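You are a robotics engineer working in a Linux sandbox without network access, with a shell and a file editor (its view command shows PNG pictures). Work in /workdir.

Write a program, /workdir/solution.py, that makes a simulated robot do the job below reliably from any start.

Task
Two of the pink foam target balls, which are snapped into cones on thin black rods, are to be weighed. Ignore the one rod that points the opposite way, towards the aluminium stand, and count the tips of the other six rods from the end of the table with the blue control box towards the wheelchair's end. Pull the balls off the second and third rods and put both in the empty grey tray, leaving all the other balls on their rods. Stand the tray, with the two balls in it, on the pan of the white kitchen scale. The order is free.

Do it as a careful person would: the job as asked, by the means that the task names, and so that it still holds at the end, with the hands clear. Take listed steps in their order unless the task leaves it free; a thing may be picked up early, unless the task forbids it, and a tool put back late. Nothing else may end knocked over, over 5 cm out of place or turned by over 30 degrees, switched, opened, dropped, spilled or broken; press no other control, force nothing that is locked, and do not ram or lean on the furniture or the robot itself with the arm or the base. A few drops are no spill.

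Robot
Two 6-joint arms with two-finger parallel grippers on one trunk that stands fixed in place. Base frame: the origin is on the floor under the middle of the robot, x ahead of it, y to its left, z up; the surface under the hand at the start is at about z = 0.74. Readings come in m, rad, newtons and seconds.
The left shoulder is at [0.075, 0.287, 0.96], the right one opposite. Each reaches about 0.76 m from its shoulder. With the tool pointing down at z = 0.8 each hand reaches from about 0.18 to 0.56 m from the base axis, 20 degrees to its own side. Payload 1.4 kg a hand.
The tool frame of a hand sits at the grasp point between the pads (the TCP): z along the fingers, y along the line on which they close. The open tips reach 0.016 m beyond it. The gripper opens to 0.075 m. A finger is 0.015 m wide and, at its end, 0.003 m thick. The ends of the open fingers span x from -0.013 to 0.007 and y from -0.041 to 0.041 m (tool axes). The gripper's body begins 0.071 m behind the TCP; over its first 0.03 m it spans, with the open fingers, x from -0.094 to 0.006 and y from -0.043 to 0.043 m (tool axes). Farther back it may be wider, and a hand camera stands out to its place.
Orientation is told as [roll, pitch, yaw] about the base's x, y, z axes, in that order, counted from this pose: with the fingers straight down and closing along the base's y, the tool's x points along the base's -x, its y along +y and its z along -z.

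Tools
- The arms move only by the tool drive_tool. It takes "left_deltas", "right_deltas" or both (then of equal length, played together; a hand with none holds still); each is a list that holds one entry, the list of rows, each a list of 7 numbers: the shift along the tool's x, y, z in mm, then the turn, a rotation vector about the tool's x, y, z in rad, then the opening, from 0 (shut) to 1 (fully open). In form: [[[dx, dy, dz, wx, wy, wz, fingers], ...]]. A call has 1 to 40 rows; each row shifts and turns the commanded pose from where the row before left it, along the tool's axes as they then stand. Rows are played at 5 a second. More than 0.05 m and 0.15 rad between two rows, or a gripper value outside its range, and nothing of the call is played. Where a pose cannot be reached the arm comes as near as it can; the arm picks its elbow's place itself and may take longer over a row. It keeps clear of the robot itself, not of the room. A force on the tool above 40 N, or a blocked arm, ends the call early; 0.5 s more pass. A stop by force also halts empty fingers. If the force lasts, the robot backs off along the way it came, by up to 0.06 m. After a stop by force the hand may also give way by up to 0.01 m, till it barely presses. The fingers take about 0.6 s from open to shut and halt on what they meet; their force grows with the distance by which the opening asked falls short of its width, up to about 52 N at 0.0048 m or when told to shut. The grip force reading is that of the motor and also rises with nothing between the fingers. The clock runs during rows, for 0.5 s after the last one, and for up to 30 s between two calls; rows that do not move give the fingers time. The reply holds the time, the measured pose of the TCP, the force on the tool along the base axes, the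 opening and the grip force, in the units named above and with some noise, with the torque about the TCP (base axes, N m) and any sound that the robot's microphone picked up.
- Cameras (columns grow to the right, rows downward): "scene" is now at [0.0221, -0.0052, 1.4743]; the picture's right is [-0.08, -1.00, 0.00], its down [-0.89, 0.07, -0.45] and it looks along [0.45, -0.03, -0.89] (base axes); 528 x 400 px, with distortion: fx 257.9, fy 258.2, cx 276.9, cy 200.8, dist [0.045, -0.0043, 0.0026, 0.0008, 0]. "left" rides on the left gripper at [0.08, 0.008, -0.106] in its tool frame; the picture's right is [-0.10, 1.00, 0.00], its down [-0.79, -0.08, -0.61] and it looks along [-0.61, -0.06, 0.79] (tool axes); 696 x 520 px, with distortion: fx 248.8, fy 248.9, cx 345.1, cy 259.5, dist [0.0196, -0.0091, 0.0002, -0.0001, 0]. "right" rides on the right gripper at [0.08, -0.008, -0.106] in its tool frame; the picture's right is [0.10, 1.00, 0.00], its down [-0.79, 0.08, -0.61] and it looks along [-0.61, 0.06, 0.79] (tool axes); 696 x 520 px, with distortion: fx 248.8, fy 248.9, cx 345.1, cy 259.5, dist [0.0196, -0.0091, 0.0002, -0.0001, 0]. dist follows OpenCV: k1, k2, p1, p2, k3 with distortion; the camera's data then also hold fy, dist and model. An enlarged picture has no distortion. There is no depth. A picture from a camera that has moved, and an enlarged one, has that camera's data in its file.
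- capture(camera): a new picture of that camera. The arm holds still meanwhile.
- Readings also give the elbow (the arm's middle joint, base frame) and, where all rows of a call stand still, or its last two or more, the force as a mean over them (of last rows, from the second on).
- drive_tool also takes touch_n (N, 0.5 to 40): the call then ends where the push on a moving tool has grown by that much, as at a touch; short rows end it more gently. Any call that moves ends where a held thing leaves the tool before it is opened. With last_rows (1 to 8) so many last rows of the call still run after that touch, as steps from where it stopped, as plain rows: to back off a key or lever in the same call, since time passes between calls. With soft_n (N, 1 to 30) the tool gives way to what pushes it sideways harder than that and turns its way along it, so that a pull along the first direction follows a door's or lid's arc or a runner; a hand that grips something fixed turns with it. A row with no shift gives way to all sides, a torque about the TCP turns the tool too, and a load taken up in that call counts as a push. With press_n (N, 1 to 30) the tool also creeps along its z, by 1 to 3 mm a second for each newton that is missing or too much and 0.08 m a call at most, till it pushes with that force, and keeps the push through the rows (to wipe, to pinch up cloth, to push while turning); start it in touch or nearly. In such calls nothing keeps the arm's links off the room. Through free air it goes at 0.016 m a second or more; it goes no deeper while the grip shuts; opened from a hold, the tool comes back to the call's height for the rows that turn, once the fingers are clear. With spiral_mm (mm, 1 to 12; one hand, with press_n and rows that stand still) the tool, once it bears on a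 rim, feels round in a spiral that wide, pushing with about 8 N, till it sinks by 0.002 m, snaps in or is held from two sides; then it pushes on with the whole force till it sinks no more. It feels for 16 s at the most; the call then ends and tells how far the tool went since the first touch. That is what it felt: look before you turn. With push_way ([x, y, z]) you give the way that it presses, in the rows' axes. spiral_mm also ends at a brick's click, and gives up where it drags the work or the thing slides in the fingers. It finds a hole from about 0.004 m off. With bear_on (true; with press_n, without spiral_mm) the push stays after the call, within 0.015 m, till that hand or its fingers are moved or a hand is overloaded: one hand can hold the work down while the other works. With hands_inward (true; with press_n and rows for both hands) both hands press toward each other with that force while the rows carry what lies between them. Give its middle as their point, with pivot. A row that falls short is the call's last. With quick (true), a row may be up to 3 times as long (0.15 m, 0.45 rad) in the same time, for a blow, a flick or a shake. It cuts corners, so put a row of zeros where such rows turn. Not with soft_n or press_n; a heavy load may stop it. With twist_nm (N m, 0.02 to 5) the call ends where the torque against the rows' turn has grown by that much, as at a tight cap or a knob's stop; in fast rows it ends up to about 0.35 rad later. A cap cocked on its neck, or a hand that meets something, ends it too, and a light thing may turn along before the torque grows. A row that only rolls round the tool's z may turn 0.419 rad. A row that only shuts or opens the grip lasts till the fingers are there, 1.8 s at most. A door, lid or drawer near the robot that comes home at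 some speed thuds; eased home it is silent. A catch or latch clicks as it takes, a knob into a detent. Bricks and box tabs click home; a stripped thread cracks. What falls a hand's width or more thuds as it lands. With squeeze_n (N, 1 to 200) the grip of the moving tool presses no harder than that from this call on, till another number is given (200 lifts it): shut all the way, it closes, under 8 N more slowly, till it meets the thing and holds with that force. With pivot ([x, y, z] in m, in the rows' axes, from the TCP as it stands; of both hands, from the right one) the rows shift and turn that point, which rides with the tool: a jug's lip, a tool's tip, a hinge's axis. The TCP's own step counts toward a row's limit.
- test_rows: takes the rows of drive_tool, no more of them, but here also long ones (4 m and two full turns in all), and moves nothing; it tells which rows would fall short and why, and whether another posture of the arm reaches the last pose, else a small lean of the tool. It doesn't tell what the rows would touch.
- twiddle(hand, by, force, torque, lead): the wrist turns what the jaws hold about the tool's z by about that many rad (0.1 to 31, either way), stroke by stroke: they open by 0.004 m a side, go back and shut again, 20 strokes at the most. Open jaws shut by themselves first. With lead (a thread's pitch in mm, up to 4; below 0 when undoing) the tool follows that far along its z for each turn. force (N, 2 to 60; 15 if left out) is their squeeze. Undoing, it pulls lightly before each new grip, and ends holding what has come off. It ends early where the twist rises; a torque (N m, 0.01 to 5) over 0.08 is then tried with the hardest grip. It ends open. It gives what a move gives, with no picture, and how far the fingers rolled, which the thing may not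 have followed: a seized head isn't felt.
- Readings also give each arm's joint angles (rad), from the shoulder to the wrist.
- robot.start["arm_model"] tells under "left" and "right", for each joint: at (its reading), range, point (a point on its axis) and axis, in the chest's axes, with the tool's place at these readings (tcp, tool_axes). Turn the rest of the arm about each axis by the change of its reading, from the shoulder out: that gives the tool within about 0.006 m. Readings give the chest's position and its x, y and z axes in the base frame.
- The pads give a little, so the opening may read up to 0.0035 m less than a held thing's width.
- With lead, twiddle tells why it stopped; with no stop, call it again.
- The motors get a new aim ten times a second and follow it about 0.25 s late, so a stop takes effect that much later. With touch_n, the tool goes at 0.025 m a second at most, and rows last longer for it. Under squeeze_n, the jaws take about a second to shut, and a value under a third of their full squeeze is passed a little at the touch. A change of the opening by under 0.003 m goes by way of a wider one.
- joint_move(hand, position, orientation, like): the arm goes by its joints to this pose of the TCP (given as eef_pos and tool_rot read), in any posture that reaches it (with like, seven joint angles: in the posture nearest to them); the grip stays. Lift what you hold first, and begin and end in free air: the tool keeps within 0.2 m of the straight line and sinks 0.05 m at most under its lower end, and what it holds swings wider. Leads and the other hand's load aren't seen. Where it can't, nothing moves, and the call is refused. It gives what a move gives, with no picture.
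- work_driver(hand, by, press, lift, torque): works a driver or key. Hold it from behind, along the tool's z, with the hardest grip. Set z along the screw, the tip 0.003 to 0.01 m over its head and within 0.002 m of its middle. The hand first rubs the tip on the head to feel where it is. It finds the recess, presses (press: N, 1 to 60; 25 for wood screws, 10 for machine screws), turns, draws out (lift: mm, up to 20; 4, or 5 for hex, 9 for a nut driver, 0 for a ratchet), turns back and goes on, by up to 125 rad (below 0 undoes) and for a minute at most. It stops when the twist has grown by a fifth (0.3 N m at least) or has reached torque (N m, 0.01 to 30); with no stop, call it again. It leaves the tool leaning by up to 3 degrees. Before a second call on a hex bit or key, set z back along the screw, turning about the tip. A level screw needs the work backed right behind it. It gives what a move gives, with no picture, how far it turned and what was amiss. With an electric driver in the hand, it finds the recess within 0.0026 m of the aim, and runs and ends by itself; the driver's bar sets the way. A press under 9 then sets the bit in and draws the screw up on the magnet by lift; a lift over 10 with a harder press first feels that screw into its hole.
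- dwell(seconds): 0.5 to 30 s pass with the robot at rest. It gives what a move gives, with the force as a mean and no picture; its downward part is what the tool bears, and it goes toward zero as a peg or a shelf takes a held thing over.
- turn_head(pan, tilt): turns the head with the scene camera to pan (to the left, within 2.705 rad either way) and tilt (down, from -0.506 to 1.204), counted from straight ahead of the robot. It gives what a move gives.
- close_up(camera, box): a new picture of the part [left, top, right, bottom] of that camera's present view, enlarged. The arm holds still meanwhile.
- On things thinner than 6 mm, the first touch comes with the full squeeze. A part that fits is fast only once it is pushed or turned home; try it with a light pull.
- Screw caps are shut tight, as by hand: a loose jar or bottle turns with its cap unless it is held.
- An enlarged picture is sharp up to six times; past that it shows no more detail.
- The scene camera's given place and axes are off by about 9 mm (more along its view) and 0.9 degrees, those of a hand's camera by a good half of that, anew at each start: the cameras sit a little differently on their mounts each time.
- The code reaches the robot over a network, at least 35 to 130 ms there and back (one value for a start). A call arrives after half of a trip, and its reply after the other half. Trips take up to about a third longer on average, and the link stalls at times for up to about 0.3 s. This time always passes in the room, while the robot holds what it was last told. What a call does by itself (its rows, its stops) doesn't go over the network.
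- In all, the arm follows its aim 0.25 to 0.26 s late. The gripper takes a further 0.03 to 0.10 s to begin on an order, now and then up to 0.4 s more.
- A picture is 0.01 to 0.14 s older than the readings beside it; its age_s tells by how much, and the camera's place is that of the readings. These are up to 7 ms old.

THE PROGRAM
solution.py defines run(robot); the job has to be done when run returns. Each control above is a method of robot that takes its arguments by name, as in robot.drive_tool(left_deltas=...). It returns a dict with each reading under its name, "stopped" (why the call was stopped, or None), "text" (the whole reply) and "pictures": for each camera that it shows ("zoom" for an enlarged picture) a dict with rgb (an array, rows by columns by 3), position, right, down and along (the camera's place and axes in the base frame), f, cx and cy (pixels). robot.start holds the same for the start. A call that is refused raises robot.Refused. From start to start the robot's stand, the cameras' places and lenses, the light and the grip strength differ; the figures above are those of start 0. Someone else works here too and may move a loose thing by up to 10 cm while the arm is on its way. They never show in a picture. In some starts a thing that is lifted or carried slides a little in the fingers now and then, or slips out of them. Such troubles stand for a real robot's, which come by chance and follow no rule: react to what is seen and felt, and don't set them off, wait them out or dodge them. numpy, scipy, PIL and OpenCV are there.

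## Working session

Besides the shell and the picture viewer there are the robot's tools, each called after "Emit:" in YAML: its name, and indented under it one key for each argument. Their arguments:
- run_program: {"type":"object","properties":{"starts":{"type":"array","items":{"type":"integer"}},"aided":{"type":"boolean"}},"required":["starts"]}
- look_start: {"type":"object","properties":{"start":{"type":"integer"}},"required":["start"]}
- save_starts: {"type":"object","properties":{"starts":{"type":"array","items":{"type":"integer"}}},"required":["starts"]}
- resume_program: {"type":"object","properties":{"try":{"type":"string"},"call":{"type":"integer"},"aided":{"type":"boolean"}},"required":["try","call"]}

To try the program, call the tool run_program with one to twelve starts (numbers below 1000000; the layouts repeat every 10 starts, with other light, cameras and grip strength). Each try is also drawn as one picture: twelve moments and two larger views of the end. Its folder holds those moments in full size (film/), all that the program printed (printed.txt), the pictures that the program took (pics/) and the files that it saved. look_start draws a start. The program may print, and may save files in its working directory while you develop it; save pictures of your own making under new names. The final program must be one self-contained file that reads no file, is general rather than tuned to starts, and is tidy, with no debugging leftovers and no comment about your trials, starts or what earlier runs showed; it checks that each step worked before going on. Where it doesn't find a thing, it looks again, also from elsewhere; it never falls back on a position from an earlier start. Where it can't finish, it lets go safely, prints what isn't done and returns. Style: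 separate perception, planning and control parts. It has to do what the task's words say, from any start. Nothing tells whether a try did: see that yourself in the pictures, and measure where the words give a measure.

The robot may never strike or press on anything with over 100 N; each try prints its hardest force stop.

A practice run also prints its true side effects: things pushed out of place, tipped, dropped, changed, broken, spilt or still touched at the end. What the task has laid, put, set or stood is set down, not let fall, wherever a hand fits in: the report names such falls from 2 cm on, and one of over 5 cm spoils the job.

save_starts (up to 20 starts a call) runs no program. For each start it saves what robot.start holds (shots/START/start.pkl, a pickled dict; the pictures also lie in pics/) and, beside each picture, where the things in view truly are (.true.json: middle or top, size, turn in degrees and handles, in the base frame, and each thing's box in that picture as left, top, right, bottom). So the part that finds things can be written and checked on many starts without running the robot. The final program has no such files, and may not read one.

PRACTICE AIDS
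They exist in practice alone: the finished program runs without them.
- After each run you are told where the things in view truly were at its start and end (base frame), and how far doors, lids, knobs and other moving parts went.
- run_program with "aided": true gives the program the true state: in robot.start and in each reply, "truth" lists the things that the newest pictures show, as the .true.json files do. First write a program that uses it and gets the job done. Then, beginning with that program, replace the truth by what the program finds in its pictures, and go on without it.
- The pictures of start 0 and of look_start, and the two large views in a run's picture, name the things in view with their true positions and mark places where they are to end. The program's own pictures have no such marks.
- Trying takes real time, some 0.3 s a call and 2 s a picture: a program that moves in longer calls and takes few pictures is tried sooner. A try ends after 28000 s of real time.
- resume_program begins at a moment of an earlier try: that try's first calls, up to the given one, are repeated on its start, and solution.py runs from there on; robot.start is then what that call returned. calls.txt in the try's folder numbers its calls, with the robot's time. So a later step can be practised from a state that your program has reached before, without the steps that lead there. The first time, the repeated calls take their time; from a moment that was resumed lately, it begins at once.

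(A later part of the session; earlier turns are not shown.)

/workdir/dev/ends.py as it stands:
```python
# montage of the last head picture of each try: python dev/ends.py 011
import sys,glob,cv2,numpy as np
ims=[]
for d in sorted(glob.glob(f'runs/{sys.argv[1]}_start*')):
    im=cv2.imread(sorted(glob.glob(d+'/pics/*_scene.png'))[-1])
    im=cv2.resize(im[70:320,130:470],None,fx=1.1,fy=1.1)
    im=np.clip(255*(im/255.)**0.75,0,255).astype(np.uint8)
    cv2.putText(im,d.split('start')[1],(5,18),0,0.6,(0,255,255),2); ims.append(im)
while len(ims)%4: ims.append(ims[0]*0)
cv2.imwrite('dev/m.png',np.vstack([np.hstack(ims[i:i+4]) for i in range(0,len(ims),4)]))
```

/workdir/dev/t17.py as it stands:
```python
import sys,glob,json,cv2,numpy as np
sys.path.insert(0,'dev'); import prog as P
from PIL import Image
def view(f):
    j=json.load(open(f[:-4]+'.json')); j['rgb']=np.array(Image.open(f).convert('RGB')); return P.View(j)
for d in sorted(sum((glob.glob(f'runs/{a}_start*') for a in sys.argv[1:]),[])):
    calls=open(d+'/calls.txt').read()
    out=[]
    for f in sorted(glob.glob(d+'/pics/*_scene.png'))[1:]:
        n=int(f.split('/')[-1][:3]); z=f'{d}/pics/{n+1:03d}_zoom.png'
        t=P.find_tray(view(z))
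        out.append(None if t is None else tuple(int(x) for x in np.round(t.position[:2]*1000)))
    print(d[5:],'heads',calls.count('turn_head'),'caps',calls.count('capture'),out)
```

```bash
cd /workdir && python dev/ends.py 016 && python dev/t17.py 016 | grep -v "heads 4"; for s in 011_start101 011_start109 012_start104458 016_start247; do echo $s $(grep turn_head runs/$s/calls.txt | cut -d' ' -f2 | tr '\n' ' '); done; md5sum solution.py runs/01[126]_start*/solution.py | cut -c1-32 | sort | uniq -c; grep -nE "open\(|pickle|truth|debug|trial|TODO" solution.py; grep -n "print(" solution.py; python dev/lint.py; python - <<'E'
import cv2,glob,numpy as np
ims=[]
for d in ('011_start101','011_start109','012_start104458','016_start247'):
    f=sorted(glob.glob(f'runs/{d}/pics/*_scene.png'))[-2]; n=int(f.split('/')[-1][:3])
    im=cv2.resize(cv2.imread(f'runs/{d}/pics/{n+1:03d}_zoom.png'),(374,275))
    im=np.clip(255*(im/255.)**0.75,0,255).astype(np.uint8)
    cv2.putText(im,d.split('start')[1]+' after slip',(5,18),0,0.6,(0,255,255),2); ims.append(im)
cv2.imwrite('dev/m.png',np.vstack([cv2.imread('dev/m.png'),np.hstack(ims)]))
E
```

```text
016_start247 heads 5 caps 36 [(339, -133), (339, -133), (338, -133), (340, -128), (339, 168)]
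011_start101 6.6 58.0 101.9 123.6 171.7
011_start109 4.6 56.4 104.1 125.9 168.0
012_start104458 4.8 61.3 109.6 130.9 173.7
016_start247 5.0 60.9 111.8 136.2 185.3
     35 795261a0659069a84d556caa92b010a8
1002:        """Correct the twist by a thing that is level in truth. Gives its corrected pose."""
1130:            print(f"Could not put the load back: {setback}.")
1196:                print(f"Setback: {setback}.")
1225:                print(f"Setback: {setback}.")
1408:    print("Not done: " + "; ".join(undone) + "." if undone else "Done.")
unused set()
undefined set()
long [] lines 1408
```

View /workdir/dev/m.png

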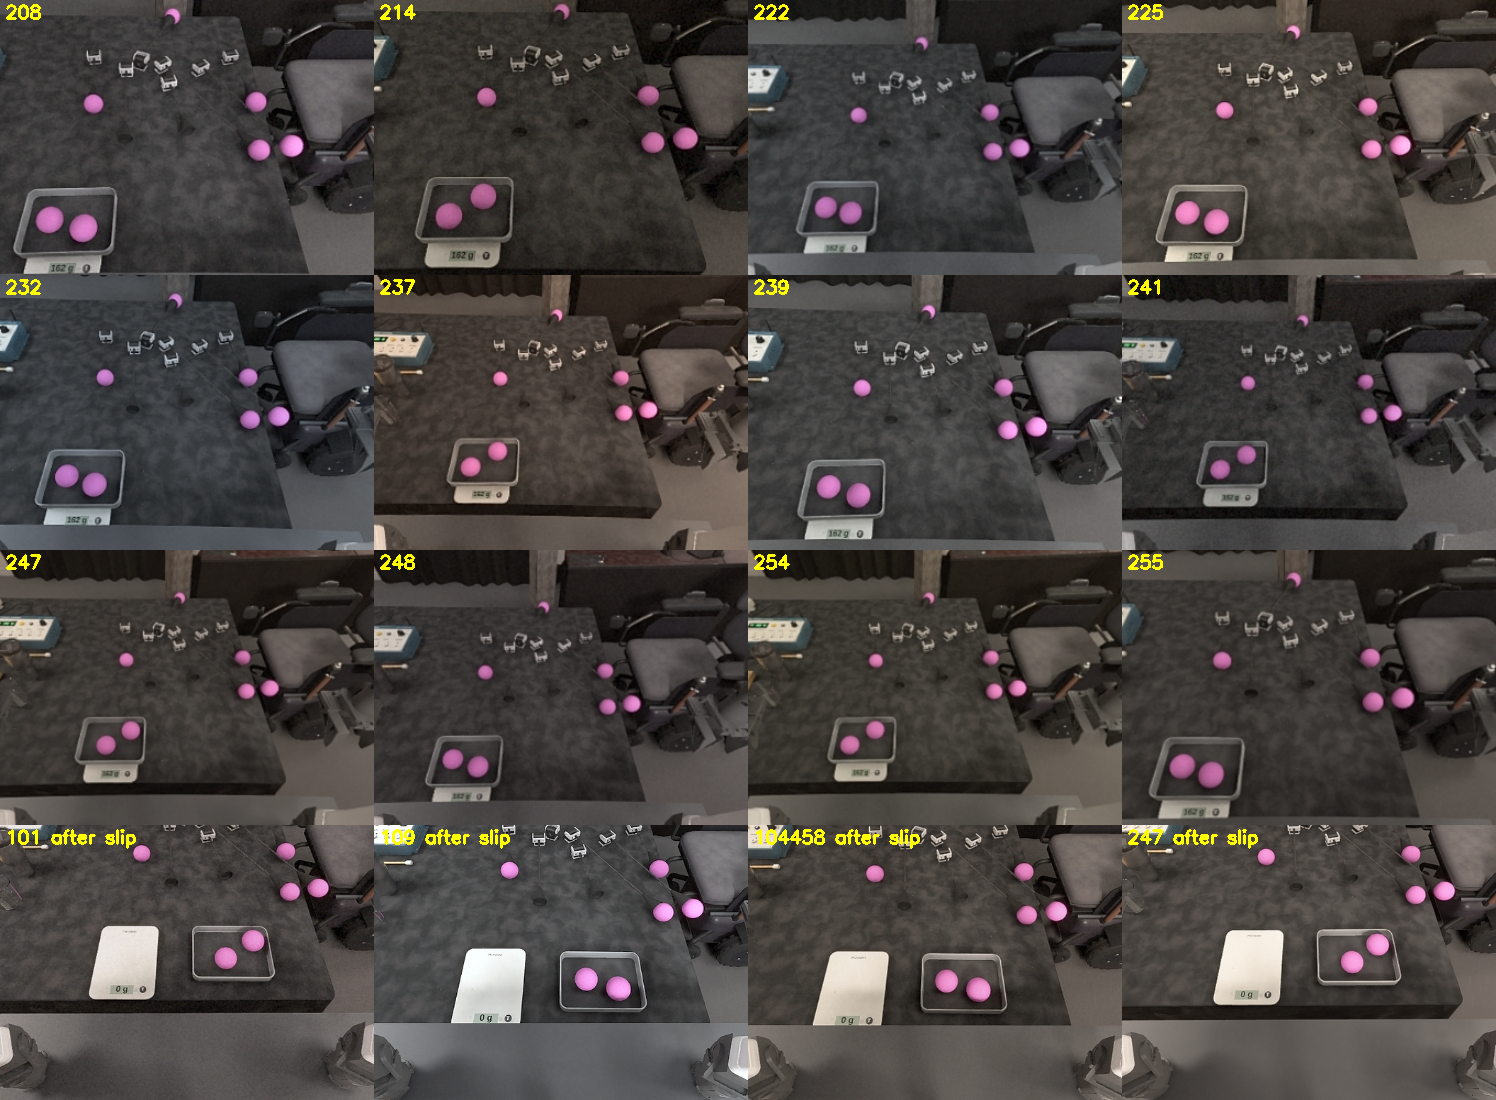

